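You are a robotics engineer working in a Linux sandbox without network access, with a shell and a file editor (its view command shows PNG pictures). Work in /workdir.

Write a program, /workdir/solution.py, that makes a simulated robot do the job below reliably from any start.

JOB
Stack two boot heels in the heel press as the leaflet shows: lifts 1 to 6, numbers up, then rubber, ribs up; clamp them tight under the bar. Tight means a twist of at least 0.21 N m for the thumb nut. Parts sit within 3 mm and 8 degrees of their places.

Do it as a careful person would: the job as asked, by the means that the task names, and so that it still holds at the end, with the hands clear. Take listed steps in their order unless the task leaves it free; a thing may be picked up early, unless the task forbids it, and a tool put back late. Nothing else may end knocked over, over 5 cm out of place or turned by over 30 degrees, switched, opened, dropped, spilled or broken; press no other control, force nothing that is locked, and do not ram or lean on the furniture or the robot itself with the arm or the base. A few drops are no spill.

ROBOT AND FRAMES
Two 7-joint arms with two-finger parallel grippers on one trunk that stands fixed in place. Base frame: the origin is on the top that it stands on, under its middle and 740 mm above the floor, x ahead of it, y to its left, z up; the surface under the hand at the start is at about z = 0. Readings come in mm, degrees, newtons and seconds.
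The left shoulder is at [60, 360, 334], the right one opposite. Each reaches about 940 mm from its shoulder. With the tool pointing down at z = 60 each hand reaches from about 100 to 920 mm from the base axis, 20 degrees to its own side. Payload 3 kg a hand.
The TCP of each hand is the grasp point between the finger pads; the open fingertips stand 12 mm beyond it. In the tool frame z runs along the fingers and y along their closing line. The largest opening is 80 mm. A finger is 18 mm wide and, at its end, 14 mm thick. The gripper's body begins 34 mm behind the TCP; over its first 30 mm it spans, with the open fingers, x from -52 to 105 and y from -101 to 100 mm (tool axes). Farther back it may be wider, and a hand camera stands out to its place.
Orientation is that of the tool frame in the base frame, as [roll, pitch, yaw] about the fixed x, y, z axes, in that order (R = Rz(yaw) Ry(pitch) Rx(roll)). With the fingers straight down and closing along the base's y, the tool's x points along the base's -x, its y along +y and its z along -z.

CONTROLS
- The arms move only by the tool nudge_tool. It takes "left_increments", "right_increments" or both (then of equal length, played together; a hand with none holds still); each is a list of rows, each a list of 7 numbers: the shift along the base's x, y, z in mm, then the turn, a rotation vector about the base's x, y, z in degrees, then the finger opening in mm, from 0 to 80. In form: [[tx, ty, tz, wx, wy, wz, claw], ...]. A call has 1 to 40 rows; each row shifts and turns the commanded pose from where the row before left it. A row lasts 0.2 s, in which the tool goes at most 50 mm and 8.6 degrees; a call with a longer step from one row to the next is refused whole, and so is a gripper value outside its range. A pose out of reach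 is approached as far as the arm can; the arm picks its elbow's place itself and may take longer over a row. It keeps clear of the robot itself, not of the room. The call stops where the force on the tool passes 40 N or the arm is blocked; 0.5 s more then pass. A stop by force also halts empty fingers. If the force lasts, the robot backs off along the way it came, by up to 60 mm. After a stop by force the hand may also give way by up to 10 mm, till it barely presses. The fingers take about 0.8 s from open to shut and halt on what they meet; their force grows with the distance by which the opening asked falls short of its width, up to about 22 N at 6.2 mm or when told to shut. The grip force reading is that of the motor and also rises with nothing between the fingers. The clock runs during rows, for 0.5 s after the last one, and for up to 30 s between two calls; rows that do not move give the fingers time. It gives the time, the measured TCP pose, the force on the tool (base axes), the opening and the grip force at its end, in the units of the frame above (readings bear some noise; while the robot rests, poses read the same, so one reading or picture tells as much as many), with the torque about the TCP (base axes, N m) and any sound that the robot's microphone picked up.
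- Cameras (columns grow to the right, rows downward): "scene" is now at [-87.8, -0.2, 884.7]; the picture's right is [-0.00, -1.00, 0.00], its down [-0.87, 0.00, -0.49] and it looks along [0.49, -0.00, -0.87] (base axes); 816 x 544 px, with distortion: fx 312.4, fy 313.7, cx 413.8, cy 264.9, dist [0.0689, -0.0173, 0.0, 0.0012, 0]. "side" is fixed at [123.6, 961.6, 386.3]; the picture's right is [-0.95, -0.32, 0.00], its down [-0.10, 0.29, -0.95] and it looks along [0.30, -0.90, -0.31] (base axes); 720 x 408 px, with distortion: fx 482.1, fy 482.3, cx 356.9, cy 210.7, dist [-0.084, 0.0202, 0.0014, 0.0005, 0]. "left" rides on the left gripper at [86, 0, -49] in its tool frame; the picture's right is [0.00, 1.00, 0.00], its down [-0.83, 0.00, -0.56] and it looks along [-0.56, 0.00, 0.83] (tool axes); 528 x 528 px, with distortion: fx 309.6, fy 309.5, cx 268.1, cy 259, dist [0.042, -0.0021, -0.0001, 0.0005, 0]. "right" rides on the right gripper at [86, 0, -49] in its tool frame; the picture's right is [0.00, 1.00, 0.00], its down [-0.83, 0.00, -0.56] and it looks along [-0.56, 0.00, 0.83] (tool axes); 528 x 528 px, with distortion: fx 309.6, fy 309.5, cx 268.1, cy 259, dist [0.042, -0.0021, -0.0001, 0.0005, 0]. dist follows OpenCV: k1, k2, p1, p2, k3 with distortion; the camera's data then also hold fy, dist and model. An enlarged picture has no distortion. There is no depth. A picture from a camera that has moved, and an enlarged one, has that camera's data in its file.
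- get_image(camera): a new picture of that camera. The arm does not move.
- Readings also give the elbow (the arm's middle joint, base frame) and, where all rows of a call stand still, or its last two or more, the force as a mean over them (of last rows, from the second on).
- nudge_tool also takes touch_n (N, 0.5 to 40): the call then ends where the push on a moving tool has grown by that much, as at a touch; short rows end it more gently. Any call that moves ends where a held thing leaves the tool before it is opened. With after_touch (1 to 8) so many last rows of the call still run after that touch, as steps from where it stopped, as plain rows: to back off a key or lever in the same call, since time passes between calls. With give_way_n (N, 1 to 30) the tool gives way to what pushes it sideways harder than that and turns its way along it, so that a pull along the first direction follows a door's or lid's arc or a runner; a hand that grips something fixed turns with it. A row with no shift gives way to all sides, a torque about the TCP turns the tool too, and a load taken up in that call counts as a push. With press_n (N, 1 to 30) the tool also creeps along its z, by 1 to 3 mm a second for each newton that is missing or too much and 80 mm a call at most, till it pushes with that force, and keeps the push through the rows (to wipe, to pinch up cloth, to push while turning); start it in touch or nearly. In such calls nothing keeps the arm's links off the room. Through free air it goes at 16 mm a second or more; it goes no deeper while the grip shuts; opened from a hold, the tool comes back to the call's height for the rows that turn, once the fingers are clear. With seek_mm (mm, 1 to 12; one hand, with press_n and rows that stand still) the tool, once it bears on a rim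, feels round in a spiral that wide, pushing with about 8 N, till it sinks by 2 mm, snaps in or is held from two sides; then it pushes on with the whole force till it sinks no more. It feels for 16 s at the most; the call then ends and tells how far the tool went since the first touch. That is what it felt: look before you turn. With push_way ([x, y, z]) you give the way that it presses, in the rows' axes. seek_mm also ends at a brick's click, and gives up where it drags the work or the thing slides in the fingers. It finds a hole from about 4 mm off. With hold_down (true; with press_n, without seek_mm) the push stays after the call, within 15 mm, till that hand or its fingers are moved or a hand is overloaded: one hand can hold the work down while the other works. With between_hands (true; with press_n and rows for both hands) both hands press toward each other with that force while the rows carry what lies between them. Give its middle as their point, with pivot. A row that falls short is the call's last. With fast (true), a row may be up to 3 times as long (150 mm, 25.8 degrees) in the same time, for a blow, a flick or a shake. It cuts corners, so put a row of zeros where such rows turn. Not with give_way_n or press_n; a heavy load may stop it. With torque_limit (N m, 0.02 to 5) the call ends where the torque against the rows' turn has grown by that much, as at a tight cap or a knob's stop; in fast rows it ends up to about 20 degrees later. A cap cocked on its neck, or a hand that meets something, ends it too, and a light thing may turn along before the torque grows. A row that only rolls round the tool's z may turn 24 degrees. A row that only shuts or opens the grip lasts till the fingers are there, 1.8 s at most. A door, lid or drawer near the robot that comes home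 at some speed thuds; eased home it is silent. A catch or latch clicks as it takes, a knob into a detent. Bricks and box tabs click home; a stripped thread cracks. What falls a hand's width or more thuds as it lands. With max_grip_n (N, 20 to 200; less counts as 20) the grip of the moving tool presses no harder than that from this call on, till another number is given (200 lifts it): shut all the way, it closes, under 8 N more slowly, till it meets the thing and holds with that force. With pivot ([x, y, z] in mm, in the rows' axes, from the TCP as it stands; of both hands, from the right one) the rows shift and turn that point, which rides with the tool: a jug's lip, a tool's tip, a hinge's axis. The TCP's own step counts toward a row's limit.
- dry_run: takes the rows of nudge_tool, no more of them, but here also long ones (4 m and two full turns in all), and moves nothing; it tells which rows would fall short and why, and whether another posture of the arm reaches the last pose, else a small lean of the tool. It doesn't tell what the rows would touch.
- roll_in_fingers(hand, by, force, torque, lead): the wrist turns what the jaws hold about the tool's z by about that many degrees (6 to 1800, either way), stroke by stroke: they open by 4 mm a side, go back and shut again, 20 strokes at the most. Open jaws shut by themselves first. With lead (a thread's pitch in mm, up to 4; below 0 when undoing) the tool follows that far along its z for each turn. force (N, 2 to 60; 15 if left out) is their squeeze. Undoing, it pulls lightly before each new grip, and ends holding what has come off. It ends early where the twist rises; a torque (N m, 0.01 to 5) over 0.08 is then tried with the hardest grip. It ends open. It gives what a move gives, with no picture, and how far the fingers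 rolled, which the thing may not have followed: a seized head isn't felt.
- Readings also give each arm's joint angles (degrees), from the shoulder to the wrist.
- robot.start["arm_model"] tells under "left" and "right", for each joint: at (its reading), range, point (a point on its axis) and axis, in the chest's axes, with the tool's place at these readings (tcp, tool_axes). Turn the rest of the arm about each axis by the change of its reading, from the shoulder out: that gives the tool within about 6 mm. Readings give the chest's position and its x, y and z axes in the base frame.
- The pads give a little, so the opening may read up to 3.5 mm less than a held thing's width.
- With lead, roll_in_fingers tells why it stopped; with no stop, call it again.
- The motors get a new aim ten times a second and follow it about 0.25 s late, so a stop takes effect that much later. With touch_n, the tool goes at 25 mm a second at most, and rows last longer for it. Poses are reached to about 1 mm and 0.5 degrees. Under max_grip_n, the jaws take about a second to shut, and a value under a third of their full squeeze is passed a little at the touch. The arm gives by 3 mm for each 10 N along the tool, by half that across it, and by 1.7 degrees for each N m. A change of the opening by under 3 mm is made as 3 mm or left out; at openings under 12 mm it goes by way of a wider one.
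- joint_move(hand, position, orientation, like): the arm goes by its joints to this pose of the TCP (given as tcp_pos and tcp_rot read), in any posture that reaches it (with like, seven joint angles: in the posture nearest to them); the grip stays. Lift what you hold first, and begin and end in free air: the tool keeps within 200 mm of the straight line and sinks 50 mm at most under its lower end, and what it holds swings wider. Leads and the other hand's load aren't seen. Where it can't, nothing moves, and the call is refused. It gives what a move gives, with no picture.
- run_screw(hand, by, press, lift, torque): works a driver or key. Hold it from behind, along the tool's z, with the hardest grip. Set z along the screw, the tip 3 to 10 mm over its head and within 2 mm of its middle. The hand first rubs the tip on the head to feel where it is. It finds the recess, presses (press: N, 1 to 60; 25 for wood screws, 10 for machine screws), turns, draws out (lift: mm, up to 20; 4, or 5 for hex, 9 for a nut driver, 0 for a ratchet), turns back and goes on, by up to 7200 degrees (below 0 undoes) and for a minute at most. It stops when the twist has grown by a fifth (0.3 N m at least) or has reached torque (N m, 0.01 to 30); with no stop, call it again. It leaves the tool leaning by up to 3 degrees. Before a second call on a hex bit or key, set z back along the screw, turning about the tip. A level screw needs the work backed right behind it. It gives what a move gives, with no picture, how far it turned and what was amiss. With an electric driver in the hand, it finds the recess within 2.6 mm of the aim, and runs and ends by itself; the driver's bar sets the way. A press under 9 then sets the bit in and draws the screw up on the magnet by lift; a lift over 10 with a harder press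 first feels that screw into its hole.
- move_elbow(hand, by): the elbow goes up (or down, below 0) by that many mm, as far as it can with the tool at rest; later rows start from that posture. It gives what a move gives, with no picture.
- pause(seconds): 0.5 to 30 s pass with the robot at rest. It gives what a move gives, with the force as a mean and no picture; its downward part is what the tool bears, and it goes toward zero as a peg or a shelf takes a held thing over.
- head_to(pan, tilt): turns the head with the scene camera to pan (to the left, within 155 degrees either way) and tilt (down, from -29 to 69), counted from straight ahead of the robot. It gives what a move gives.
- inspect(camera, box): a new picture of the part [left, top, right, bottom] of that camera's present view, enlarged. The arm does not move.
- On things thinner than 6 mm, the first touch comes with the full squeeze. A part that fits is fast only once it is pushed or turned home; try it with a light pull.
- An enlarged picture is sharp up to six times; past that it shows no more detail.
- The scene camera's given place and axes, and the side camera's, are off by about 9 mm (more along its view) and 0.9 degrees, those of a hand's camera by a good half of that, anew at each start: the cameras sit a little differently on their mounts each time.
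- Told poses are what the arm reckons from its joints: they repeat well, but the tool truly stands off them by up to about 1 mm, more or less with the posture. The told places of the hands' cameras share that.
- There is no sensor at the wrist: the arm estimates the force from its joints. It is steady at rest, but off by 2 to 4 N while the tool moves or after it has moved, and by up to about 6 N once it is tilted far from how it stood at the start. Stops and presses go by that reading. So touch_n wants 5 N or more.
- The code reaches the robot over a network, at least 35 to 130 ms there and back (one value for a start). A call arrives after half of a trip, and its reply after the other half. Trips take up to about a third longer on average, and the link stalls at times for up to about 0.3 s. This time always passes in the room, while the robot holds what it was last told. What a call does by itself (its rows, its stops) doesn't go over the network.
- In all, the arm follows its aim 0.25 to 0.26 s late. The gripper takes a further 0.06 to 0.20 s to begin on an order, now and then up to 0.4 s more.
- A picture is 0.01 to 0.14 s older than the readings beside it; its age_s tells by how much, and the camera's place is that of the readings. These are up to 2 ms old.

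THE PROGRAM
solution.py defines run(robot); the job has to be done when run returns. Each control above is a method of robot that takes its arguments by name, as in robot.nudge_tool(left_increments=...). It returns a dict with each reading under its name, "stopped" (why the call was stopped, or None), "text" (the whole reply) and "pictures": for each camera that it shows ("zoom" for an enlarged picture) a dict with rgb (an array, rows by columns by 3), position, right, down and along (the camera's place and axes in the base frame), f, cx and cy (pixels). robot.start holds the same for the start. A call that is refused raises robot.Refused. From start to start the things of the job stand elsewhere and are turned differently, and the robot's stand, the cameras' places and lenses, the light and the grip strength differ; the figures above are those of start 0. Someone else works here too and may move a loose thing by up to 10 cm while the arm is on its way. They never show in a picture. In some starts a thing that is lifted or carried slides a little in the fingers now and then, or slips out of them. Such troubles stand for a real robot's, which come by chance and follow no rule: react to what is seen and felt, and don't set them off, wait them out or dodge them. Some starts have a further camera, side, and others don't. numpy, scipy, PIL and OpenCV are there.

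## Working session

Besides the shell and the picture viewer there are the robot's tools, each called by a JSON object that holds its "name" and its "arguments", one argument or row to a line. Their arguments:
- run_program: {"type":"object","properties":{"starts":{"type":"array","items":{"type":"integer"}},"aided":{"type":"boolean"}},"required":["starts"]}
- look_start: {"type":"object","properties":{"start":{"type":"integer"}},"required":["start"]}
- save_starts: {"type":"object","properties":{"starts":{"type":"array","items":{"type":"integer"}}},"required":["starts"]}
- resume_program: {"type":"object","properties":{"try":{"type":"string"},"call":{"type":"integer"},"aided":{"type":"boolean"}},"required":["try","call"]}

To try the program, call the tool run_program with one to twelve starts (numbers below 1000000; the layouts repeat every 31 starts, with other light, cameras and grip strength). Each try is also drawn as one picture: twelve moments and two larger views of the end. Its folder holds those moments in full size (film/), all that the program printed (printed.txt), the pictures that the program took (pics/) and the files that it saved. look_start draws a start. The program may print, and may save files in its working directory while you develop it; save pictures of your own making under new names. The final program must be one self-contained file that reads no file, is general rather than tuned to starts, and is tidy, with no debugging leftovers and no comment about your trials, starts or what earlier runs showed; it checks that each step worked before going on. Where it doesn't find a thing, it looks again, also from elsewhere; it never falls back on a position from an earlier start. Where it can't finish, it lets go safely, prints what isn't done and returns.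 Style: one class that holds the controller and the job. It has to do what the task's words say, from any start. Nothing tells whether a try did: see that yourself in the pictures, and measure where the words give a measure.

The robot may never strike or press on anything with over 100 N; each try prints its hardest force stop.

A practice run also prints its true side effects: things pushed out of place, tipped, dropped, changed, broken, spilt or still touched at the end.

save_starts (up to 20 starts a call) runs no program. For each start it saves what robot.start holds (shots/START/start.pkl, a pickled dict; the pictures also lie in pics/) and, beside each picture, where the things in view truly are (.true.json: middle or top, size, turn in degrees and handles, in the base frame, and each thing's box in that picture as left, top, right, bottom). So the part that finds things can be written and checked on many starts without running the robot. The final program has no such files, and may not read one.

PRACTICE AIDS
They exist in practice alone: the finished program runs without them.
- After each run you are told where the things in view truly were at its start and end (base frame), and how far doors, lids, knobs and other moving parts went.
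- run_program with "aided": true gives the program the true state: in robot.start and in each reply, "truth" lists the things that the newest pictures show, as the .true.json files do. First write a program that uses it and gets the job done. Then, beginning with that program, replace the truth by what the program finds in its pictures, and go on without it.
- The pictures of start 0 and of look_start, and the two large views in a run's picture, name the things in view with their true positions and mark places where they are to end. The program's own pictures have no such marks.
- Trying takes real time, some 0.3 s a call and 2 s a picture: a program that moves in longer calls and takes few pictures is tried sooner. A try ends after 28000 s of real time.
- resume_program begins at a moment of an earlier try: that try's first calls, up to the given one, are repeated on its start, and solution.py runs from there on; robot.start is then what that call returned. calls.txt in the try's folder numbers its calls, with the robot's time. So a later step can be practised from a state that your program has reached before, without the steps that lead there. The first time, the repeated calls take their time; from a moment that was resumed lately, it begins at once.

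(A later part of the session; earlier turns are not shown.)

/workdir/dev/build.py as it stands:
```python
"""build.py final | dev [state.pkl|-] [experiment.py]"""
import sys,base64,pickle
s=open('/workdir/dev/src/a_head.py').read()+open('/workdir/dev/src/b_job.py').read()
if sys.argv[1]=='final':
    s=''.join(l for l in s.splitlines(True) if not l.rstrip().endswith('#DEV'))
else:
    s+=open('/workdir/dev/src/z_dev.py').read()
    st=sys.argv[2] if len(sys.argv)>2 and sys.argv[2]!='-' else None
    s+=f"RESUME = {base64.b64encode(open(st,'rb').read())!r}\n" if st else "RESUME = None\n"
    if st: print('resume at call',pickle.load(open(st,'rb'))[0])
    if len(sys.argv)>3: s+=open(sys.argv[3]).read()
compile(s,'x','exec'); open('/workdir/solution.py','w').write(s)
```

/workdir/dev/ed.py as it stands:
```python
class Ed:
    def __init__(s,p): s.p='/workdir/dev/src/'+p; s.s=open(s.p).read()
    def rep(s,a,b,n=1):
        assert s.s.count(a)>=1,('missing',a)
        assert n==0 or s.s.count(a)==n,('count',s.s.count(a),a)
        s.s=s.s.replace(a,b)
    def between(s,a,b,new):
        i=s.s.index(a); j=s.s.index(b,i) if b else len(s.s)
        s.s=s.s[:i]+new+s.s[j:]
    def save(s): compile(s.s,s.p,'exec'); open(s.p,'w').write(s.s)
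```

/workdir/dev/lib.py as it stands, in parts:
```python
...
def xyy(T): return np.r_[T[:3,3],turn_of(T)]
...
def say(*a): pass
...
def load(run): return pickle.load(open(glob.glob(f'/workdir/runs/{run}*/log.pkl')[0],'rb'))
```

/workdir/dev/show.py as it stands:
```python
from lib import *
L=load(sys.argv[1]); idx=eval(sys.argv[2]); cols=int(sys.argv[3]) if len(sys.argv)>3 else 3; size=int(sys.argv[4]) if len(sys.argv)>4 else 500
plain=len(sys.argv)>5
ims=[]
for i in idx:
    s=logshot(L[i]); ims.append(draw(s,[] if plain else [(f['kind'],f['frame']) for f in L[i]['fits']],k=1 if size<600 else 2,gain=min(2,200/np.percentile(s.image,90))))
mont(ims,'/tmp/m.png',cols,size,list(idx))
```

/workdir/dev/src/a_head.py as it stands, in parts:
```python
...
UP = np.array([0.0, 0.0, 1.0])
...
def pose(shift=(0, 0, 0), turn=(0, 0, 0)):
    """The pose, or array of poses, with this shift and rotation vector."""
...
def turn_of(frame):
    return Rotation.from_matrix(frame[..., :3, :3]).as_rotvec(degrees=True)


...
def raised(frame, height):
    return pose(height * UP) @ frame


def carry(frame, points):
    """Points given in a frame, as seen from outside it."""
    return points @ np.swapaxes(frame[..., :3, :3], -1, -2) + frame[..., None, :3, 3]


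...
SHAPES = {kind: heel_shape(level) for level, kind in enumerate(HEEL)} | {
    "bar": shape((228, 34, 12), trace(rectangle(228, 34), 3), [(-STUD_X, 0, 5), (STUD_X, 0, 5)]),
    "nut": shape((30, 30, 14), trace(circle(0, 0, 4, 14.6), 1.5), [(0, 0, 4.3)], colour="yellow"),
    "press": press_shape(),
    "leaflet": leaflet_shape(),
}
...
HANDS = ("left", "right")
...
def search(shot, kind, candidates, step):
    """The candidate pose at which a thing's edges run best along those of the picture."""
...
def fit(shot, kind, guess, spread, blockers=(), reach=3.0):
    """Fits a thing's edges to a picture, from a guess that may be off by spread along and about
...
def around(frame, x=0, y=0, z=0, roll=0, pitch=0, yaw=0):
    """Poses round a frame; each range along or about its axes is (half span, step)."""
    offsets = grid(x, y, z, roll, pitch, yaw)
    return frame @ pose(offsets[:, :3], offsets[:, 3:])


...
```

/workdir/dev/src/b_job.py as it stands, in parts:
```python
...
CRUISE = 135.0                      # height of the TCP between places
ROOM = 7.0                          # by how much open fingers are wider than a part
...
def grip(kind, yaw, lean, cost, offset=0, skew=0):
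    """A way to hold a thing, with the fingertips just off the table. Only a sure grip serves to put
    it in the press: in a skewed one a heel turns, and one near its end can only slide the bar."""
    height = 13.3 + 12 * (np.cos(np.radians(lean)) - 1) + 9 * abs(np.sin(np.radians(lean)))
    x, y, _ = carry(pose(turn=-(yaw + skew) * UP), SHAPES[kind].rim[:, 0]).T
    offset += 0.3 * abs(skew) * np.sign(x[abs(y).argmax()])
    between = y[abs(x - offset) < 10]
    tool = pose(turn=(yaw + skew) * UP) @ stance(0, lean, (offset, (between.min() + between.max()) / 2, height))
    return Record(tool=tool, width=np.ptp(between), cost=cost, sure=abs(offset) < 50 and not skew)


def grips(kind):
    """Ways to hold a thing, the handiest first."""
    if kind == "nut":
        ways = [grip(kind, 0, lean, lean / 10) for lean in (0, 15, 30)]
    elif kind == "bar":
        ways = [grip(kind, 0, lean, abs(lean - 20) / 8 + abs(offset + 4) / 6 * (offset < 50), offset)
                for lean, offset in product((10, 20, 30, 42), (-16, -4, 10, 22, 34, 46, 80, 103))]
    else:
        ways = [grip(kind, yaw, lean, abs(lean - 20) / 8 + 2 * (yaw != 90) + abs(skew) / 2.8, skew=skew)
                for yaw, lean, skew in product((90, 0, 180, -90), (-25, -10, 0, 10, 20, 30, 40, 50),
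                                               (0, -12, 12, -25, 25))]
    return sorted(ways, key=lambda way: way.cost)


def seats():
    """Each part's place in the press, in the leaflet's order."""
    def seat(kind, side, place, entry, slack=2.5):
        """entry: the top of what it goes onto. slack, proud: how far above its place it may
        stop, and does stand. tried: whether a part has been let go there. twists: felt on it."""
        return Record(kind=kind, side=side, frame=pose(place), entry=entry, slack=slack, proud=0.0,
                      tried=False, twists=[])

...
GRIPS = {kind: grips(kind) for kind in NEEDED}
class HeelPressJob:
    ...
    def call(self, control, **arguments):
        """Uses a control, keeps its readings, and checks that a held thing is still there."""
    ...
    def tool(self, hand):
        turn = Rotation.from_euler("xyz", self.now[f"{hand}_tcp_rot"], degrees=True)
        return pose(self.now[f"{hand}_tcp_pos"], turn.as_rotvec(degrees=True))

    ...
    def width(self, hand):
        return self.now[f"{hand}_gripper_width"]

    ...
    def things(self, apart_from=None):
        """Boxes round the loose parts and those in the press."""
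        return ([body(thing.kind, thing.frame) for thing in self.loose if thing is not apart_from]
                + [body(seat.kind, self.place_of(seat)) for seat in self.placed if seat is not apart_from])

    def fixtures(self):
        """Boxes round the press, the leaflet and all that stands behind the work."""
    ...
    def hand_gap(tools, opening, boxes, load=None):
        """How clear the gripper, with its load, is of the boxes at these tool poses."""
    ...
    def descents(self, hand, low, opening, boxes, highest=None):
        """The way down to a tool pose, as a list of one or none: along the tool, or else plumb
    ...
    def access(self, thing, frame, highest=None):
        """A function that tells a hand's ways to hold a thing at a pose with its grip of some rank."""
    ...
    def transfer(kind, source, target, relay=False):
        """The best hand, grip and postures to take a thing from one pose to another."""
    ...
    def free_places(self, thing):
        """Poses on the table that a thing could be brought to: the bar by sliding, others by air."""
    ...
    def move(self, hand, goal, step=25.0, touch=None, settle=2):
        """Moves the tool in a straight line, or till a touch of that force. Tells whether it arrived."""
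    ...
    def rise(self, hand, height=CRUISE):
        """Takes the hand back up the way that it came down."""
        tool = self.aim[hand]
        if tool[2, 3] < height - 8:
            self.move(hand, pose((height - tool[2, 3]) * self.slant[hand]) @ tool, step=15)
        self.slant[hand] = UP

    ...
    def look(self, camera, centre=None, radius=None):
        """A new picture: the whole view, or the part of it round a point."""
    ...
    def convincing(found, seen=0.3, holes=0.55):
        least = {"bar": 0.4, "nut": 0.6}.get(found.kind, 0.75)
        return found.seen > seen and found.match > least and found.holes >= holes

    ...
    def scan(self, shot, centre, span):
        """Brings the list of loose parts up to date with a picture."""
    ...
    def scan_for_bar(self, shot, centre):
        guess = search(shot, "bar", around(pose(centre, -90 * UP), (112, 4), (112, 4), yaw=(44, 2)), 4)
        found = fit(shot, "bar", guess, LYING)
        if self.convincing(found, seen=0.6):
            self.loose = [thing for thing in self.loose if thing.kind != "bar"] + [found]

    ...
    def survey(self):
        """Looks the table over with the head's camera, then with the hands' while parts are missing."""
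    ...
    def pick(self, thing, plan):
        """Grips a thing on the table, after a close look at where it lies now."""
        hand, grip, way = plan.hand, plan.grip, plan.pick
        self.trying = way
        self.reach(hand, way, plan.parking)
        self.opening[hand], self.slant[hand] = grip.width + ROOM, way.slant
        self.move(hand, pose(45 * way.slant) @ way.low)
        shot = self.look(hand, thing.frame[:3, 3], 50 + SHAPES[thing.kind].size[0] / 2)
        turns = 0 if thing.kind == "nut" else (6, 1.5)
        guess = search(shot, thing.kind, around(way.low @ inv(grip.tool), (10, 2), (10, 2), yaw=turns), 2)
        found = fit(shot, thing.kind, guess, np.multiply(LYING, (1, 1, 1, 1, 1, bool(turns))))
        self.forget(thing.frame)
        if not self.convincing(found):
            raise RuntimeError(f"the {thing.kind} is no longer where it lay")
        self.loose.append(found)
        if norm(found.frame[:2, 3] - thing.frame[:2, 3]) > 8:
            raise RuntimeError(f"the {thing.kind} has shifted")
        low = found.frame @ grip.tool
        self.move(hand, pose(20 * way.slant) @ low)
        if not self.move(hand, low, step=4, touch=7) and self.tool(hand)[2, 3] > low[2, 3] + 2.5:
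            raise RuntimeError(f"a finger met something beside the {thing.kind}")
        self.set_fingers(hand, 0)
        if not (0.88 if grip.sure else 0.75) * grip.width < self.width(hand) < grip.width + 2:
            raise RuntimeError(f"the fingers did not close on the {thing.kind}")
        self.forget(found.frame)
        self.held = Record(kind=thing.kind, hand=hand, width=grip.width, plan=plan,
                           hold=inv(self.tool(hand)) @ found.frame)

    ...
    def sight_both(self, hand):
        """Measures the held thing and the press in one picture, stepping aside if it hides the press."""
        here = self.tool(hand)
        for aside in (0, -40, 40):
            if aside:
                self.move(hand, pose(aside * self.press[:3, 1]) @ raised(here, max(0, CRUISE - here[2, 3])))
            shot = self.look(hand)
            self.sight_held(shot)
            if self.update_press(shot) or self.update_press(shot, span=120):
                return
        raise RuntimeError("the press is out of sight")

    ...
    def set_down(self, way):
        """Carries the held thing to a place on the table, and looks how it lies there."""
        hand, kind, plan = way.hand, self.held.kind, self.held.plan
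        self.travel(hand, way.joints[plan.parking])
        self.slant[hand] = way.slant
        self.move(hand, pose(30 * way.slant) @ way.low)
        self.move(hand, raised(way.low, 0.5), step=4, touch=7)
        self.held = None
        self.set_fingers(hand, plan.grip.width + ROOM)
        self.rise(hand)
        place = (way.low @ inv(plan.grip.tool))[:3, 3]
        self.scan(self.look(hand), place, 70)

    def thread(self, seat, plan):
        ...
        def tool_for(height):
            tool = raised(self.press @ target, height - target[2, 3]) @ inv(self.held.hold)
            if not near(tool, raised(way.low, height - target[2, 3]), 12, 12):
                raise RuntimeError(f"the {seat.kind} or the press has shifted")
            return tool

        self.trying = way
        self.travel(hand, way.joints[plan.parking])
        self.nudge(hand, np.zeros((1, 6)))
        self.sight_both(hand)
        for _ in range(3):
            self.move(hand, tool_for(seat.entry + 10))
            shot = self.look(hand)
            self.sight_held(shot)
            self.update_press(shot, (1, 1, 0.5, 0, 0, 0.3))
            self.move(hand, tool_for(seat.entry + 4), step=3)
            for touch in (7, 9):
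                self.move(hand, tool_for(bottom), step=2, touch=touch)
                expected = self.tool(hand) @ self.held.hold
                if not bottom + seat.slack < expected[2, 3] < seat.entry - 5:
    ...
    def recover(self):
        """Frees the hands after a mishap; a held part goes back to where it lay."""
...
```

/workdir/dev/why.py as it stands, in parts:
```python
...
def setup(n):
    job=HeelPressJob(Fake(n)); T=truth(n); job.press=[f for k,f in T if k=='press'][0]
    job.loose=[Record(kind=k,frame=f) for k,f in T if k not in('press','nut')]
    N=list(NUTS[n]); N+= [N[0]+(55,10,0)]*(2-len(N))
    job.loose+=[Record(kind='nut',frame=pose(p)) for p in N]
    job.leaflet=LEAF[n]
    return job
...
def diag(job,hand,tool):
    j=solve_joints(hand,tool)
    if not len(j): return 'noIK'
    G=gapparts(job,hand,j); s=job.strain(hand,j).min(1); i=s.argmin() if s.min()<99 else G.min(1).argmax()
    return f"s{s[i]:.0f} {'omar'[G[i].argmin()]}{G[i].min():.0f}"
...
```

```bash
cd /workdir/dev; python3 - <<'EOF'
from ed import Ed
e=Ed('b_job.py')
e.between('''        least = best.cost - 7''','''            first = self.transfer(thing.kind, source, halfway''','''        least, turns = best.cost - 7, (0,) if thing.kind == "bar" else (0, 90, 180, 270)
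        for turn, place in product(turns, islice(self.free_places(thing), 5)):
            if least < (18 if turn else 3):
                break
            halfway = self.access(thing, place @ pose(turn=turn * UP))
''')
e.save()
EOF
cat > t.py <<'EOF'
from why import *
for n in (27,24,17):
    job=setup(n); job.loose=[]; job.placed=job.seats[:]; seat=job.seats[-1]; F=job.press@seat.frame; print(n,F[:3,3],job.leaflet[:3,3])
    boxes=[s for s in job.fixtures()+job.things(seat) if carry(s.frame,s.half[None]*UP)[0,2]>F[2,3]+3]
    for h in HANDS:
        for lean in (-20,0,15,30,42):
            g=grip('nut',0,lean,0); o=''
            for yaw in range(0,360,10):
                w=job.descents(h,pose(F[:3,3],yaw*UP)@g.tool,g.width+ROOM,boxes,0)
                o+=f'{w[0].costs.min():3.0f}' if w else '  .'
            print(h[0],f'{lean:3d}',o)
job=setup(17); job.loose=[]; job.placed=job.seats[:14]; seat=job.seats[14]; F=job.press@seat.frame; print(xyy(F))
boxes=[s for s in job.fixtures()+job.things(seat) if carry(s.frame,s.half[None]*UP)[0,2]>F[2,3]+3]
for lean in (10,20,30,42,50):
  for off in (-46,-34,-16,10,22,34,46):
    g=grip('bar',0,lean,0,off); o=''
    for sym in (0,180):
        low=F@pose(turn=sym*UP)@g.tool; hs=np.arange(0,CRUISE-low[2,3],3.)
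        c=np.array([job.hand_gap(pose(np.outer(hs,UP))@low,g.width+ROOM,[b]) for b in boxes]); stop=hs[c.min(0)<2.5].max(initial=-3)+3
        if stop<25: o+=f" sym{sym} gap{c.min():4.0f} b{c.min(1).argmin():<2d} stop{stop:3.0f} L {diag(job,'left',low):9s} R {diag(job,'right',low):9s}|"
    if o: print(lean,off,o)
EOF
python3 t.py
```

```text
27 [206.76 403.61  74.  ] [535. 319.   4.]
l -20   .  .  .  .  .  .  .  .  .  .  .  .  .  .  .  .  .  .  .  .  .  .  .  .  .  .  .  .  .  .  .  .  .  .  .  .
l   0   .  .  .  .  .  .  .  .  .  .  .  .  .  .  .  .  .  .  .  .  .  .  .  .  .  .  .  .  .  .  .  .  .  .  .  .
l  15   .  .  .  .  .  .  .  .  .  .  .  .  .  .  .  .  .  .  .  .  .  .  .  .  .  .  .  .  .  .  .  .  .  .  .  .
l  30   .  .  .  .  .  .  .  .  .  .  .  .  .  .  .  .  .  .  .  .  .  .  .  .  .  .  .  .  .  .  .  .  .  .  .  .
l  42   5  5  5  5  6  6  6  6  .  .  .  .  .  .  .  .  .  .  .  .  .  .  .  .  .  .  .  .  .  .  .  .  .  .  .  8
r -20   .  .  .  .  .  .  .  .  .  .  .  .  .  .  .  3  3  3  4  .  .  .  .  .  .  .  .  .  .  .  .  .  .  .  .  .
r   0   .  .  .  .  .  .  .  .  .  .  .  .  .  .  .  .  .  .  .  .  .  .  .  .  .  .  .  .  .  .  .  .  .  .  .  .
r  15   .  .  .  .  .  .  .  .  .  .  .  .  .  .  .  .  .  .  .  .  .  .  .  .  .  .  .  .  .  .  .  .  .  .  7  6
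r  30   4  .  .  .  .  .  .  .  .  .  .  .  .  .  .  .  .  .  .  .  .  .  .  .  .  .  .  .  .  .  .  .  5  1  1  2
r  42   .  .  .  .  .  .  .  .  .  .  .  .  .  .  .  .  .  .  .  .  .  .  .  .  .  .  .  .  .  .  .  .  1  1  1  1
24 [207.88 396.55  74.  ] [545. 279.   4.]
l -20   .  .  .  .  .  .  .  .  .  .  .  .  .  .  .  .  .  .  .  .  .  .  .  .  .  .  .  .  .  .  .  .  .  .  .  .
l   0   .  .  .  .  .  .  .  .  .  .  .  .  .  .  .  .  .  .  .  .  .  .  .  .  .  .  .  .  .  .  .  .  .  .  .  .
l  15   .  .  .  .  .  .  .  .  .  .  .  .  .  .  .  .  .  .  .  .  .  .  .  .  .  .  .  .  .  .  .  .  .  .  .  .
l  30   .  .  .  .  .  .  .  .  .  .  .  .  .  .  .  .  .  .  .  .  .  .  .  .  .  .  .  .  .  .  .  .  .  .  .  .
l  42   5  5  5  5  6  6  6  7  .  .  .  .  .  .  .  .  .  .  .  .  .  .  .  .  .  .  .  .  .  .  .  .  .  .  .  8
r -20   .  .  .  .  .  .  .  .  .  .  .  .  .  .  .  3  2  2  3  4  .  .  .  .  .  .  .  .  .  .  .  .  .  .  .  .
r   0   .  .  .  .  .  .  .  .  .  .  .  .  .  .  .  .  .  .  .  .  .  .  .  .  .  .  .  .  .  .  .  .  .  .  .  .
r  15   .  .  .  .  .  .  .  .  .  .  .  .  .  .  .  .  .  .  .  .  .  .  .  .  .  .  .  .  .  .  .  .  .  .  6  .
r  30   3  .  .  .  .  .  .  .  .  .  .  .  .  .  .  .  .  .  .  .  .  .  .  .  .  .  .  .  .  .  .  .  3  1  1  2
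r  42   .  .  .  .  .  .  .  .  .  .  .  .  .  .  .  .  .  .  .  .  .  .  .  .  .  .  .  .  .  .  .  .  1  1  1  1
17 [237.2  408.84  74.  ] [565. 262.   4.]
l -20   .  .  .  .  .  .  .  .  .  .  .  .  .  .  .  .  .  .  .  .  .  .  .  .  .  .  .  .  .  .  .  .  .  .  .  .
l   0   .  .  .  .  . 16 15 15 15  .  .  .  .  . 15 15 15 15 15 16 16 16 16 15 15 15 15  .  .  .  .  . 15 15 15 15
l  15   .  .  .  .  .  .  .  .  .  .  .  .  .  .  .  .  .  .  .  .  .  .  .  .  .  .  .  .  .  .  .  .  .  .  .  .
l  30   .  . 10  7  6  6  9  .  .  .  .  .  .  .  .  .  .  .  .  .  .  .  .  .  .  .  .  .  .  .  .  .  .  .  .  .
l  42   2  2  2  2  2  2  3  5  6  .  .  .  .  .  .  .  .  .  .  .  .  .  .  .  .  .  .  .  .  .  .  .  6  3  2  2
r -20   .  .  .  .  .  9  6  .  .  .  .  .  .  1  1  1  1  0  .  .  .  .  .  .  .  .  .  .  .  .  .  .  .  .  .  .
r   0   .  .  .  .  .  .  .  .  .  .  .  .  .  .  .  .  .  .  .  .  .  .  .  .  .  .  .  .  .  .  .  .  .  .  .  .
r  15   3  .  .  .  .  .  .  .  .  .  .  .  .  .  .  .  .  .  .  .  .  .  .  . 11  .  .  .  .  .  .  .  7  5  3  2
r  30   .  .  .  .  .  .  .  .  .  .  .  .  .  .  .  .  .  .  .  .  .  .  .  .  .  .  .  .  .  .  5  3  0  0  0  1
r  42   .  .  .  .  .  .  .  .  .  .  .  .  .  .  .  .  .  .  .  .  .  .  .  .  .  .  .  .  .  .  1  1  1  1  1  .
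[ 215.15  313.35   62.     -0.     -0.   -103.  ]
50 46  sym0 gap   2 b4  stop  3 L s9 m23    R s6 a50   |
```

```bash
cd /workdir/dev; python3 - <<'EOF'
from ed import Ed
e=Ed('b_job.py')
e.rep("ways = [grip(kind, 0, lean, lean / 10) for lean in (0, 15, 30)]","ways = [grip(kind, 0, lean, lean / 12) for lean in (0, 15, 30, 42)]")
e.save()
EOF
cat > conv.py <<'EOF'
from lib import *
c,st=pickle.load(open(sys.argv[1],'rb')); n=len(st['placed'])
st['seats']=list(seats()); st['placed']=st['seats'][:n]; st['trying']=None
pickle.dump((c,st),open(sys.argv[2],'wb'))
EOF
python3 conv.py ../runs/014_start0/state_00.pkl s14.pkl
cat > e10.py <<'EOF'
def trial(job,kinds,g,wait=0):
    best=Record(cost=np.inf)
    for thing in job.loose:
        if thing.kind in kinds:
            gr=g(thing.kind); GRIPS[thing.kind][:]=[gr]; src=job.access(thing,thing.frame)
            for h in HANDS:
                for w in src(h,0):
                    if w.costs.min()<best.cost: best=Record(hand=h,grip=gr,pick=w,put=w,cost=w.costs.min(),parking=w.costs.argmin(),relay=True,thing=thing)
    if best.cost==np.inf: return say("RESULT none")
    th=best.thing; h=best.hand
    try:
        job.pick(th,best); w=job.width(h); hold0=job.held.hold; job.rise(h)
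        for i in range(1+wait):
            shot=job.look(h); tool=job.tool(h)
            if th.kind=="bar": guess=search(shot,th.kind,around(tool,0,0,0,0,(20,.5))@hold0,1)
            else: guess=search(shot,th.kind,around(tool,(14,2),(6,2),0,0,0,(32,2))@hold0,2)
            f=fit(shot,th.kind,guess,(2,2,1.5,3,3,3)); d=inv(tool@hold0)@f.frame
            say("RESULT",th.kind,h,"width",round(best.grip.width,1),w,job.width(h),"moved",d[:3,3].round(1),turn_of(d).round(1),f.match,"t",job.now["time"])
            if i<wait: job.call("pause",seconds=8)
        job.set_down(best.pick); say("RESULT  after",[(t.kind,(t.frame-th.frame)[:2,3].round(1),turn_of(inv(th.frame)@t.frame)[2].round()) for t in job.loose if norm((t.frame-th.frame)[:2,3])<40])
    except RuntimeError as e:
        say("RESULT",th.kind,h,"failed",e,job.width(h)); job.recover(); job.survey()
def EXPERIMENT(job):
    for yaw,skew,lean in ((90,12,50),(-90,-12,-25),(-90,-25,-25),(90,25,50),(180,12,-25),(180,-25,50),(90,-25,20),(0,25,20)):
        say("RESULT try",yaw,skew,lean); trial(job,("lift 1","lift 2","lift 3") if lean!=20 else ("lift 5","lift 6","rubber"),lambda k:grip(k,yaw,lean,0,skew=skew))
    for off in (46,58,70):
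        say("RESULT try bar",off); trial(job,("bar",),lambda k:grip(k,0,42,0,off),2)
EOF
python3 build.py dev s14.pkl e10.py
```

```text
resume at call 42
```

{"name": "resume_program", "arguments": {
  "try": "014_start0",
  "call": 42
}}

```text
start 0: the program ran to its end; ended at 341 s after 141 calls; force stops 0; side effects: none; picture: runs/026_start0/film.png
truly, at the start (base frame, mm): heel press middle [232.0, 97.0, 44.0], turned -98.0 degrees; heel lift middle [211.0, 397.0, 4.0], turned -77.0 degrees; heel lift middle [426.0, -219.0, 4.0], turned -65.0 degrees; heel lift middle [197.0, -75.0, 4.0], turned -110.0 degrees; heel lift middle [335.0, 277.0, 4.0], turned -100.0 degrees; heel lift middle [238.0, -172.0, 4.0], turned -104.0 degrees; heel lift middle [428.0, 360.0, 4.0], turned -75.0 degrees; heel lift middle [315.0, -86.0, 4.0], turned -101.0 degrees; heel lift middle [223.0, 281.0, 4.0], turned -90.0 degrees; heel lift middle [461.0, -7.0, 4.0], turned -114.0 degrees; heel lift middle [318.0, 409.0, 4.0], turned -97.0 degrees; heel lift middle [465.0, 262.0, 4.0], turned -106.0 degrees; heel lift middle [413.0, -136.0, 4.0], turned -79.0 degrees; rubber top piece middle [444.0, 185.0, 3.0], turned -88.0 degrees; rubber top piece middle [314.0, -169.0, 3.0], turned -101.0 degrees; clamp bar middle [356.0, 109.0, 6.0], turned -78.0 degrees
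truly, at the end (base frame, mm): heel press middle [232.0, 97.0, 44.0], turned -98.0 degrees; heel lift middle [211.0, 397.0, 4.0], turned -77.0 degrees; heel lift middle [426.0, -219.0, 4.0], turned -65.0 degrees; heel lift middle [187.0, -71.0, 4.0], turned -132.0 degrees; heel lift middle [335.0, 277.0, 4.0], turned -100.0 degrees; heel lift middle [221.0, -172.0, 4.0], turned -68.0 degrees; heel lift middle [481.0, 368.0, 4.0], turned -86.0 degrees; heel lift middle [315.0, -86.0, 4.0], turned -101.0 degrees; heel lift middle [223.0, 281.0, 4.0], turned -90.0 degrees; heel lift middle [461.0, -7.0, 4.0], turned -114.0 degrees; heel lift middle [318.0, 409.0, 4.0], turned -97.0 degrees; heel lift middle [465.0, 262.0, 4.0], turned -106.0 degrees; heel lift middle [400.0, -112.0, 4.0], turned -20.0 degrees; rubber top piece middle [442.0, 187.0, 3.0], turned -88.0 degrees; rubber top piece middle [313.0, -168.0, 3.0], turned -101.0 degrees; clamp bar middle [355.0, 110.0, 6.0], turned -78.0 degrees
placed 0
calls 183 pictures 39 real 241
```

```bash
cd /workdir/runs; grep -h -E "RESULT|REFUSED" 026*/notes.txt | cut -c1-170
```

```text
[42] RESULT try 90 12 50
[51] RESULT lift 3 left width 55.20 51.50 51.50 moved [ 1.5 -6.6  3.8] [-4.7 15.4 12.7] 0.77 t 92.90
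[57] RESULT  after [('lift 3', array([-6.7,  0.3]), np.float64(14.0))]
[57] RESULT try -90 -12 -25
[66] RESULT lift 3 left width 55.40 51.20 51.20 moved [-1.3 10.  -2.3] [0.7 5.2 5.7] 0.31 t 121.70
[72] RESULT  after [('lift 3', array([-5.5, -2.2]), np.float64(-11.0))]
[72] RESULT try -90 -25 -25
[81] RESULT lift 2 left width 64.00 53.80 53.80 moved [ 5.6 -5.8  1.6] [ 0.5 -1.1 -7.9] 0.50 t 146.20
[87] RESULT  after [('lift 2', array([-10.1,   4.5]), np.float64(-22.0))]
[87] RESULT try 90 25 50
[98] RESULT lift 3 right width 61.20 51.50 51.50 moved [  0.3 -11.6   3.8] [-9.9 17.3 20.6] 0.70 t 179.10
[104] RESULT  after [('lift 3', array([-10.9,  -0. ]), np.float64(22.0))]
[104] RESULT try 180 12 -25
[108] RESULT lift 3 right failed the lift 3 is no longer where it lay 65.50
[118] RESULT try 180 -25 50
[126] RESULT lift 3 left width 63.50 61.60 61.60 moved [ 0.6 -0.7 -0.2] [-0.8  0.  -0. ] 0.96 t 229.90
[132] RESULT  after [('lift 3', array([ 0.8, -0. ]), np.float64(-0.0))]
[132] RESULT try 90 -25 20
[141] RESULT rubber left width 48.50 45.40 45.40 moved [ 0.3  2.  -2.7] [ 1.7 -0.2  0.3] 0.93 t 255.30
[147] RESULT  after [('rubber', array([ 0.1, -0.7]), np.float64(0.0))]
[147] RESULT try 0 25 20
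[153] RESULT lift 6 left failed the fingers did not close on the lift 6 0.00
[164] RESULT try bar 46
[173] RESULT bar left width 34.00 33.90 33.90 moved [ 1.7 -0.2 -4.2] [ 0.  -3.1  0.7] 0.99 t 313.60
[175] RESULT bar left width 34.00 33.90 33.90 moved [ 1.  -0.2 -4.1] [ 0.6 -3.2  0.7] 1.00 t 322.30
[177] RESULT bar left width 34.00 33.90 33.90 moved [ 1.  -0.2 -4.1] [ 0.6 -3.2  0.7] 1.00 t 331.10
[183] RESULT  after []
[183] RESULT try bar 58
[183] RESULT none
[183] RESULT try bar 70
[183] RESULT none
```

```bash
cd /workdir/dev; cat > t.py <<'EOF'
from why import *
for n in (17,10):
  job=setup(n); job.loose=[]; job.placed=job.seats[:14]; seat=job.seats[14]; F=job.press@seat.frame; print(xyy(F))
  boxes=[s for s in job.fixtures()+job.things(seat) if carry(s.frame,s.half[None]*UP)[0,2]>F[2,3]+3]
  for lean in (10,20,30,42,50):
   for off in (-34,-16,-4,10,22,34,46,58,70):
    for roll in (0,):
     g=grip('bar',0,lean,0,off); o=''
     for sym in (0,180):
        low=F@pose(turn=(roll,0,0))@pose(turn=sym*UP)@g.tool; hs=np.arange(0,CRUISE-low[2,3],3.)
        c=np.array([job.hand_gap(pose(np.outer(hs,UP))@low,g.width+ROOM,[b]) for b in boxes]); stop=hs[c.min(0)<2.5].max(initial=-3)+3
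        L,R=diag(job,'left',raised(low,stop)),diag(job,'right',raised(low,stop))
        if stop<22 and not ('inf' in L and 'inf' in R): o+=f" sym{sym} gap{c.min():4.0f} b{c.min(1).argmin():<2d} stop{stop:3.0f} L {L:9s} R {R:9s}|"
     if o: print(lean,off,roll,o)
EOF
python3 t.py
```

```text
[ 215.15  313.35   62.     -0.     -0.   -103.  ]
20 70 0  sym0 gap   8 b8  stop  0 L s7 o50    R s0 m37   |
30 58 0  sym0 gap   5 b8  stop  0 L noIK      R s1 m40   |
30 70 0  sym0 gap  10 b4  stop  0 L noIK      R s1 m42   | sym180 gap   5 b8  stop  0 L s10 o43   R noIK     |
42 58 0  sym0 gap   4 b4  stop  0 L s13 m20   R s4 a52   | sym180 gap   3 b8  stop  0 L noIK      R noIK     |
42 70 0  sym0 gap   5 b4  stop  0 L s11 m9    R s4 a62   | sym180 gap   5 b3  stop  0 L s6 o53    R noIK     |
50 46 0  sym0 gap   2 b4  stop  3 L s9 m23    R s6 a49   |
50 58 0  sym0 gap  -2 b4  stop  6 L s8 o14    R s6 a59   | sym180 gap  -2 b3  stop  6 L s5 o50    R noIK     |
50 70 0  sym0 gap   2 b4  stop  3 L s2 o72    R s6 a69   | sym180 gap   2 b3  stop  3 L s5 o60    R noIK     |
[ 238.11  402.14   62.     -0.     -0.   -101.  ]
10 -34 0  sym0 gap  19 b8  stop  0 L s12 o19   R s8 a7    |
10 -16 0  sym0 gap   6 b8  stop  0 L s14 o12   R s5 a19   |
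10 -4 0  sym180 gap   6 b8  stop  0 L s6 o37    R noIK     |
10 10 0  sym180 gap  17 b8  stop  0 L s6 o47    R noIK     |
10 22 0  sym180 gap  26 b8  stop  0 L s6 o56    R noIK     |
10 34 0  sym180 gap  35 b7  stop  0 L s6 o65    R noIK     |
10 46 0  sym180 gap  31 b3  stop  0 L s6 o75    R noIK     |
10 58 0  sym180 gap  23 b3  stop  0 L s6 o85    R noIK     |
10 70 0  sym180 gap  18 b3  stop  0 L s6 o95    R noIK     |
20 -34 0  sym0 gap   9 b8  stop  0 L sinf o1   R s3 a27   |
20 -16 0  sym0 gap  -2 b8  stop 21 L sinf o-9  R s4 a17   | sym180 gap   3 b8  stop  0 L s7 o38    R noIK     |
20 -4 0  sym180 gap  12 b8  stop  0 L s7 o46    R noIK     |
20 10 0  sym180 gap  23 b8  stop  0 L s7 o57    R noIK     |
20 22 0  sym180 gap  32 b8  stop  0 L s7 o66    R noIK     |
20 34 0  sym180 gap  33 b3  stop  0 L s8 o76    R noIK     |
20 46 0  sym180 gap  24 b3  stop  0 L s9 o86    R noIK     |
20 58 0  sym180 gap  18 b3  stop  0 L noIK      R noIK     |
20 70 0  sym180 gap  15 b3  stop  0 L noIK      R noIK     |
30 -34 0  sym0 gap   0 b8  stop  9 L sinf o3   R s3 a20   |
30 -16 0  sym180 gap   9 b8  stop  0 L noIK      R noIK     |
30 -4 0  sym180 gap  18 b8  stop  0 L noIK      R noIK     |
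30 10 0  sym180 gap  29 b8  stop  0 L noIK      R noIK     |
30 22 0  sym180 gap  32 b3  stop  0 L noIK      R noIK     |
30 34 0  sym180 gap  25 b3  stop  0 L s6 o61    R noIK     |
30 46 0  sym180 gap  17 b3  stop  0 L s6 o70    R noIK     |
30 58 0  sym180 gap  11 b3  stop  0 L s5 o61    R noIK     |
30 70 0  sym180 gap  10 b3  stop  0 L s4 o70    R noIK     |
42 -16 0  sym180 gap  13 b3  stop  0 L s6 o56    R noIK     |
42 -4 0  sym180 gap  17 b3  stop  0 L s6 r60    R noIK     |
42 10 0  sym180 gap  25 b3  stop  0 L s5 r62    R noIK     |
42 22 0  sym180 gap  19 b3  stop  0 L s4 o63    R noIK     |
42 34 0  sym180 gap  13 b3  stop  0 L s4 r69    R noIK     |
42 46 0  sym180 gap   8 b3  stop  0 L s2 r74    R noIK     |
42 58 0  sym180 gap   4 b3  stop  0 L s2 r80    R noIK     |
42 70 0  sym180 gap   5 b3  stop  0 L s1 r87    R noIK     |
50 -34 0  sym180 gap  -6 b3  stop  9 L s5 o48    R noIK     |
50 -16 0  sym180 gap  -2 b3  stop  6 L s5 r49    R noIK     |
50 -4 0  sym180 gap   6 b3  stop  0 L s2 r46    R noIK     |
50 10 0  sym180 gap  14 b3  stop  0 L s2 r50    R noIK     |
50 22 0  sym180 gap   9 b3  stop  0 L s2 r55    R noIK     |
50 34 0  sym180 gap   4 b3  stop  0 L s2 r61    R noIK     |
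50 46 0  sym180 gap   2 b3  stop  3 L s1 r71    R noIK     |
50 58 0  sym180 gap  -2 b3  stop  6 L s1 r80    R noIK     |
50 70 0  sym180 gap   2 b3  stop  3 L s1 r86    R noIK     |
```

```bash
cd /workdir/dev; python3 - <<'EOF'
from ed import Ed
e=Ed('b_job.py')
e.rep("offset += 0.3 * abs(skew) * np.sign(x[abs(y).argmax()])","offset += (0.3 if yaw % 180 else 0.15) * abs(skew) * np.sign(x[abs(y).argmax()])")
e.rep("abs(skew) / 2.8, skew=skew)","abs(skew) ** 0.5 * 2.4, skew=skew)")
e.rep("abs(offset + 4) / 6 * (offset < 50), offset)","abs(offset + 4) / 6 * (offset < 60), offset)")
e.rep("(-16, -4, 10, 22, 34, 46, 80, 103)","(-16, -4, 10, 22, 34, 46, 58, 80, 103)")
e.rep("sure=abs(offset) < 50 and not skew","sure=offset < 60 and not skew")
e.save()
EOF
python3 conv.py ../runs/017_start0/state_14.pkl s1714.pkl
python3 - <<'EOF'
s=open('/workdir/dev/e10.py').read()
s=s[:s.index('def EXPERIMENT')].replace("guess=search(shot,th.kind,around(tool,(14,2),(6,2),0,0,0,(32,2))@hold0,2)","guess=search(shot,th.kind,around(tool@hold0,(14,2),(14,2),0,0,0,(32,2)),2)")
open('/workdir/dev/e11.py','w').write(s+'''def EXPERIMENT(job):
    for off,lean in ((58,30),(70,30),(58,42)):
        say("RESULT try bar",off); trial(job,("bar",),lambda k:grip(k,0,lean,0,off),2); job.survey()
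''')
open('/workdir/dev/e12.py','w').write(s+'''def EXPERIMENT(job):
    for kind,yaw,skew,lean in (("lift 6",0,25,20),("lift 1",180,12,-25),("lift 2",180,25,-10),("lift 5",180,-12,30),("lift 4",90,0,50),("lift 3",-90,0,-25),("lift 6",90,0,50),("lift 2",0,0,50),("lift 5",90,25,30)):
        say("RESULT try",yaw,skew,lean); trial(job,(kind,),lambda k:grip(k,yaw,lean,0,skew=skew))
''')
EOF
python3 build.py dev s14.pkl e12.py
```

```text
resume at call 42
```

{"name": "resume_program", "arguments": {
  "try": "014_start0",
  "call": 42
}}

```text
start 0: the program ran to its end; ended at 247 s after 93 calls; force stops 0; side effects: none; picture: runs/027_start0/film.png
truly, at the start (base frame, mm): heel press middle [232.0, 97.0, 44.0], turned -98.0 degrees; heel lift middle [211.0, 397.0, 4.0], turned -77.0 degrees; heel lift middle [426.0, -219.0, 4.0], turned -65.0 degrees; heel lift middle [197.0, -75.0, 4.0], turned -110.0 degrees; heel lift middle [335.0, 277.0, 4.0], turned -100.0 degrees; heel lift middle [238.0, -172.0, 4.0], turned -104.0 degrees; heel lift middle [428.0, 360.0, 4.0], turned -75.0 degrees; heel lift middle [315.0, -86.0, 4.0], turned -101.0 degrees; heel lift middle [223.0, 281.0, 4.0], turned -90.0 degrees; heel lift middle [461.0, -7.0, 4.0], turned -114.0 degrees; heel lift middle [318.0, 409.0, 4.0], turned -97.0 degrees; heel lift middle [465.0, 262.0, 4.0], turned -106.0 degrees; heel lift middle [413.0, -136.0, 4.0], turned -79.0 degrees; rubber top piece middle [444.0, 185.0, 3.0], turned -88.0 degrees; rubber top piece middle [314.0, -169.0, 3.0], turned -101.0 degrees; clamp bar middle [356.0, 109.0, 6.0], turned -78.0 degrees
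truly, at the end (base frame, mm): heel press middle [232.0, 97.0, 44.0], turned -98.0 degrees; heel lift middle [211.0, 397.0, 4.0], turned -77.0 degrees; heel lift middle [426.0, -219.0, 4.0], turned -65.0 degrees; heel lift middle [197.0, -75.0, 4.0], turned -110.0 degrees; heel lift middle [333.0, 277.0, 4.0], turned -100.0 degrees; heel lift middle [238.0, -172.0, 4.0], turned -104.0 degrees; heel lift middle [492.0, 364.0, 4.0], turned -75.0 degrees; heel lift middle [315.0, -85.0, 4.0], turned -101.0 degrees; heel lift middle [223.0, 281.0, 4.0], turned -90.0 degrees; heel lift middle [461.0, -7.0, 4.0], turned -114.0 degrees; heel lift middle [310.0, 415.0, 4.0], turned -101.0 degrees; heel lift middle [465.0, 262.0, 4.0], turned -106.0 degrees; heel lift middle [413.0, -134.0, 4.0], turned -79.0 degrees; rubber top piece middle [444.0, 185.0, 3.0], turned -88.0 degrees; rubber top piece middle [314.0, -169.0, 3.0], turned -101.0 degrees; clamp bar middle [356.0, 109.0, 6.0], turned -78.0 degrees
placed 0
calls 135 pictures 23 real 150
```

```bash
cd /workdir/runs; grep -h -E "RESULT|REFUSED" 027*/notes.txt | cut -c1-170; cd ../dev; python3 build.py dev s1714.pkl e11.py
```

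```text
[42] RESULT try 0 25 20
[51] RESULT lift 6 left width 53.30 51.50 51.50 moved [-0.4 -0.2 -0.2] [ 0.1 -0.4  0.1] 0.90 t 91.20
[57] RESULT  after [('lift 6', array([-0.5,  0. ]), np.float64(0.0))]
[57] RESULT try 180 12 -25
[57] RESULT none
[57] RESULT try 180 25 -10
[68] RESULT lift 2 right width 66.70 65.20 65.20 moved [ 0.9 -0.9 -0.1] [ 0.3  0.5 -0.6] 0.95 t 122.90
[74] RESULT  after [('lift 2', array([-0.2, -1.3]), np.float64(-0.0))]
[74] RESULT try 180 -12 30
[84] RESULT lift 5 left width 52.70 49.30 49.30 moved [-1.  -0.  -0.6] [ 0.3  0.6 -3.7] 0.94 t 150.60
[90] RESULT  after [('lift 5', array([-1.7,  2.2]), np.float64(-4.0))]
[90] RESULT try 90 0 50
[100] RESULT lift 4 right width 50.10 49.00 49.00 moved [ 0.  -0.3  0.1] [ 0.8 -0.4  0.1] 0.85 t 179.70
[106] RESULT  after [('lift 4', array([ 0.6, -0.9]), np.float64(-0.0))]
[106] RESULT try -90 0 -25
[111] RESULT lift 3 left failed the lift 3 is no longer where it lay 60.20
[120] RESULT try 90 0 50
[120] RESULT none
[120] RESULT try 0 0 50
[120] RESULT none
[120] RESULT try 90 25 30
[129] RESULT lift 5 left width 54.60 52.60 52.60 moved [0.  0.3 0.1] [0.3 0.4 0.1] 0.98 t 237.00
[135] RESULT  after [('lift 5', array([ 0.5, -1.1]), np.float64(0.0))]
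resume at call 351
```

{"name": "resume_program", "arguments": {
  "try": "017_start0",
  "call": 351
}}

```text
start 0: the program ran to its end; ended at 680 s after 82 calls; force stops 0; side effects: none; picture: runs/028_start0/film.png
truly, at the start (base frame, mm): heel press middle [232.0, 97.0, 44.0], turned -98.0 degrees; heel lift middle [211.0, 397.0, 4.0], turned -77.0 degrees; heel lift middle [426.0, -219.0, 4.0], turned -65.0 degrees; heel lift middle [197.0, -75.0, 4.0], turned -110.0 degrees; heel lift middle [335.0, 277.0, 4.0], turned -100.0 degrees; heel lift middle [238.0, -172.0, 4.0], turned -104.0 degrees; heel lift middle [428.0, 360.0, 4.0], turned -75.0 degrees; heel lift middle [315.0, -86.0, 4.0], turned -101.0 degrees; heel lift middle [223.0, 281.0, 4.0], turned -90.0 degrees; heel lift middle [461.0, -7.0, 4.0], turned -114.0 degrees; heel lift middle [318.0, 409.0, 4.0], turned -97.0 degrees; heel lift middle [465.0, 262.0, 4.0], turned -106.0 degrees; heel lift middle [413.0, -136.0, 4.0], turned -79.0 degrees; rubber top piece middle [444.0, 185.0, 3.0], turned -88.0 degrees; rubber top piece middle [314.0, -169.0, 3.0], turned -101.0 degrees; clamp bar middle [356.0, 109.0, 6.0], turned -78.0 degrees
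truly, at the end (base frame, mm): heel press middle [232.0, 97.0, 44.0], turned -98.0 degrees; heel lift middle [243.0, 139.0, 17.0], turned -98.0 degrees; heel lift middle [232.0, 55.0, 17.0], turned -98.0 degrees; heel lift middle [230.0, 56.0, 24.0], turned -97.0 degrees; heel lift middle [242.0, 138.0, 24.0], turned -98.0 degrees; heel lift middle [229.0, 56.0, 31.0], turned -97.0 degrees; heel lift middle [240.0, 139.0, 31.0], turned -98.0 degrees; heel lift middle [228.0, 56.0, 38.0], turned -97.0 degrees; heel lift middle [239.0, 139.0, 38.0], turned -98.0 degrees; heel lift middle [226.0, 56.0, 45.0], turned -98.0 degrees; heel lift middle [237.0, 140.0, 45.0], turned -98.0 degrees; heel lift middle [236.0, 139.0, 52.0], turned -97.0 degrees; heel lift middle [225.0, 56.0, 52.0], turned -98.0 degrees; rubber top piece middle [234.0, 139.0, 59.0], turned -98.0 degrees; rubber top piece middle [223.0, 56.0, 59.0], turned -99.0 degrees; clamp bar middle [355.0, 112.0, 6.0], turned -77.0 degrees
placed 14
calls 433 pictures 42 real 139
```

```bash
cd /workdir/runs; grep -h -E "RESULT|REFUSED" 028*/notes.txt | cut -c1-170
```

```text
[351] RESULT try bar 58
[362] RESULT bar left width 34.00 33.90 33.90 moved [ 1.3 -0.  -4. ] [-0.  -2.4  0.2] 0.99 t 572.40
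[364] RESULT bar left width 34.00 33.90 33.90 moved [ 1.3 -0.1 -4.2] [ 0.1 -2.6  0.2] 1.00 t 581.10
[366] RESULT bar left width 34.00 33.90 33.90 moved [ 1.3 -0.1 -4.3] [ 0.1 -2.7  0.3] 0.99 t 589.90
[372] RESULT  after []
[382] RESULT try bar 70
[386] RESULT bar left failed the bar is no longer where it lay 40.90
[404] RESULT try bar 58
[413] RESULT bar left width 34.00 33.90 33.90 moved [  2.4  -0.5 -19.7] [  0.8 -16.3   0.6] 0.98 t 643.40
[415] RESULT bar left width 34.00 33.90 33.90 moved [ 3.3 -0.8 -9. ] [ 0.3 -9.   0.6] 0.21 t 652.10
[417] RESULT bar left width 34.00 33.90 33.90 moved [ 3.2 -1.2 -8.3] [ 0.4 -8.4  0.9] 0.22 t 660.80
[423] RESULT  after []
```

```bash
cd /workdir/runs; grep -E "fit#.* bar" 028*/notes.txt | cut -c1-170 | sed -n 1,14p; cd ../dev; python3 show.py 028 "[12,13,14,15]" 4 400
```

```text
[357]   fit#0 bar at [355.4 108.6  -0. ] d [ 1.4 -0.3 -0.   0.   0.   0.3] seen 0.71 match 0.90 holes 0.92
[362]   fit#1 bar at [370.5  40.4 114.6] d [ 0.  -0.  -0.   0.   1.6  0.2] seen 0.53 match 0.99 holes 0.00
[364]   fit#2 bar at [370.5  40.4 114.3] d [ 0.  -0.1 -0.2  0.1  1.4  0.2] seen 0.53 match 1.00 holes 0.00
[366]   fit#3 bar at [370.5  40.4 114.2] d [ 0.  -0.1 -0.3  0.1  1.3  0.3] seen 0.53 match 0.99 holes 0.00
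[375]   fit#5 bar at [354.9 111.4  -0. ] d [ 1.7 -0.4 -0.   0.  -0.   0.8] seen 1.00 match 0.70 holes 1.00
[386]   fit#13 bar at [355.  108.3  -0. ] d [ 1.1 -0.6 -0.   0.   0.   0.2] seen 0.67 match 0.89 holes 0.46
[390]   fit#14 bar at [354.9 111.4  -0. ] d [ 1.6 -0.3 -0.   0.  -0.   0.8] seen 1.00 match 0.72 holes 1.00
[408]   fit#29 bar at [354.7 110.   -0. ] d [-0.7 -0.6 -0.   0.   0.   0.2] seen 0.81 match 0.95 holes 1.00
[413]   fit#30 bar at [378.9   2.8  99.2] d [-5.2 -0.5 -2.9  0.9 -0.3  0.5] seen 0.82 match 0.98 holes 1.00
[415]   fit#31 bar at [378.7   2.1 109.7] d [ 0.1 -0.8 -0.1  0.4  0.   0.6] seen 0.69 match 0.21 holes 0.12
[417]   fit#32 bar at [378.4   2.1 110.4] d [ 0.3 -1.2 -0.4  0.4 -0.4  0.8] seen 0.66 match 0.22 holes 0.25
[426]   fit#34 bar at [354.3 113.   -0. ] d [-0.  -0.6 -0.   0.  -0.   1. ] seen 1.00 match 0.73 holes 0.96
```

```bash
cd /workdir/dev; python3 show.py 028 "[1,13,30,32]" 4 400
```

```text
(no output)
```

View /tmp/m.png

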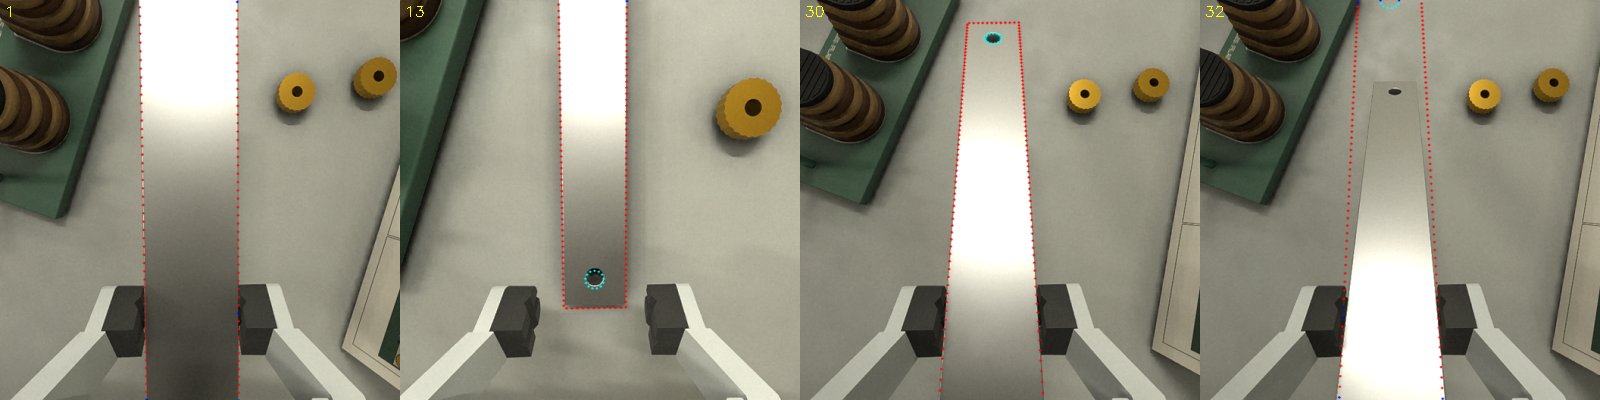

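```bash
cd /workdir/dev; python3 - <<'EOF'
from ed import Ed
e=Ed('b_job.py')
e.between('''        ways = [grip(kind, 0, lean, abs(lean - 20) / 8 + abs(offset + 4)''','''    else:
        ways = [grip(kind, yaw''','''        ways = [grip(kind, 0, lean, abs(lean - 20) / 8, offset)
                for lean, offset in product((10, 20, 30, 42), (80, 103))]
        for lean, offset in product((10, 20, 30, 42), (-16, -4, 10, 22, 34, 46, 58)):
            sagging, holes_hidden = offset + lean > 90, offset > 1.3 * lean - 20
            cost = abs(lean - 20) / 8 + abs(offset + 4) / 6 + 3 * holes_hidden
            ways += [] if sagging else [grip(kind, 0, lean, cost, offset)]
''')
e.rep('''        self.move(hand, pose(45 * way.slant) @ way.low)
        shot = self.look(hand, thing.frame[:3, 3], 50 + SHAPES[thing.kind].size[0] / 2)
''','''        length = SHAPES[thing.kind].size[0]
        self.move(hand, pose(max(45, length / 2) * way.slant) @ way.low)
        shot = self.look(hand, thing.frame[:3, 3], 50 + length / 2)
''')
e.rep('''        if not self.convincing(found):
            raise RuntimeError(f"the {thing.kind} is no longer''','''        if not self.convincing(found, holes=0.4):
            raise RuntimeError(f"the {thing.kind} is no longer''')
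e.rep('''        for _ in range(3):
            self.move(hand, tool_for(seat.entry + 10))''','''        for aside in (0, 0, 1.2, -1.2):
            target[0, 3] = seat.frame[0, 3] + aside
            self.move(hand, tool_for(seat.entry + 10))''')
e.rep('''        self.scan(self.look(hand), place, 70)
''','''        shot = self.look(hand)
        self.scan_for_bar(shot, place) if kind == "bar" else self.scan(shot, place, 70)
''')
e.rep('''        self.scan_for_bar(shot, place) if kind == "bar" else self.scan(shot, place, 70)
''','''        if kind == "bar":
            self.scan_for_bar(shot, place)
        else:
            self.scan(shot, place, 70)
''')
e.save()
EOF
grep -n "thing.frame = \|self.loose" src/b_job.py | head -30; python3 build.py dev
```

```text
86:        self.seats, self.loose, self.placed, self.shunned = list(seats()), [], [], []
125:        return ([body(thing.kind, thing.frame) for thing in self.loose if thing is not apart_from]
536:        self.loose = [thing for thing in self.loose if norm(thing.frame[:2, 3] - frame[:2, 3]) > 20]
540:        self.loose.append(found)
546:        self.loose = [thing for thing in self.loose if thing.kind == "bar"
557:            self.loose = [thing for thing in self.loose if thing.kind != "bar"] + [found]
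560:        known = [thing.kind for thing in self.loose + self.placed]
603:        self.loose.append(found)
653:        self.loose.append(Record(kind=held.kind, frame=place))
737:        things = [thing for thing in self.loose if thing.kind == seat.kind]
```

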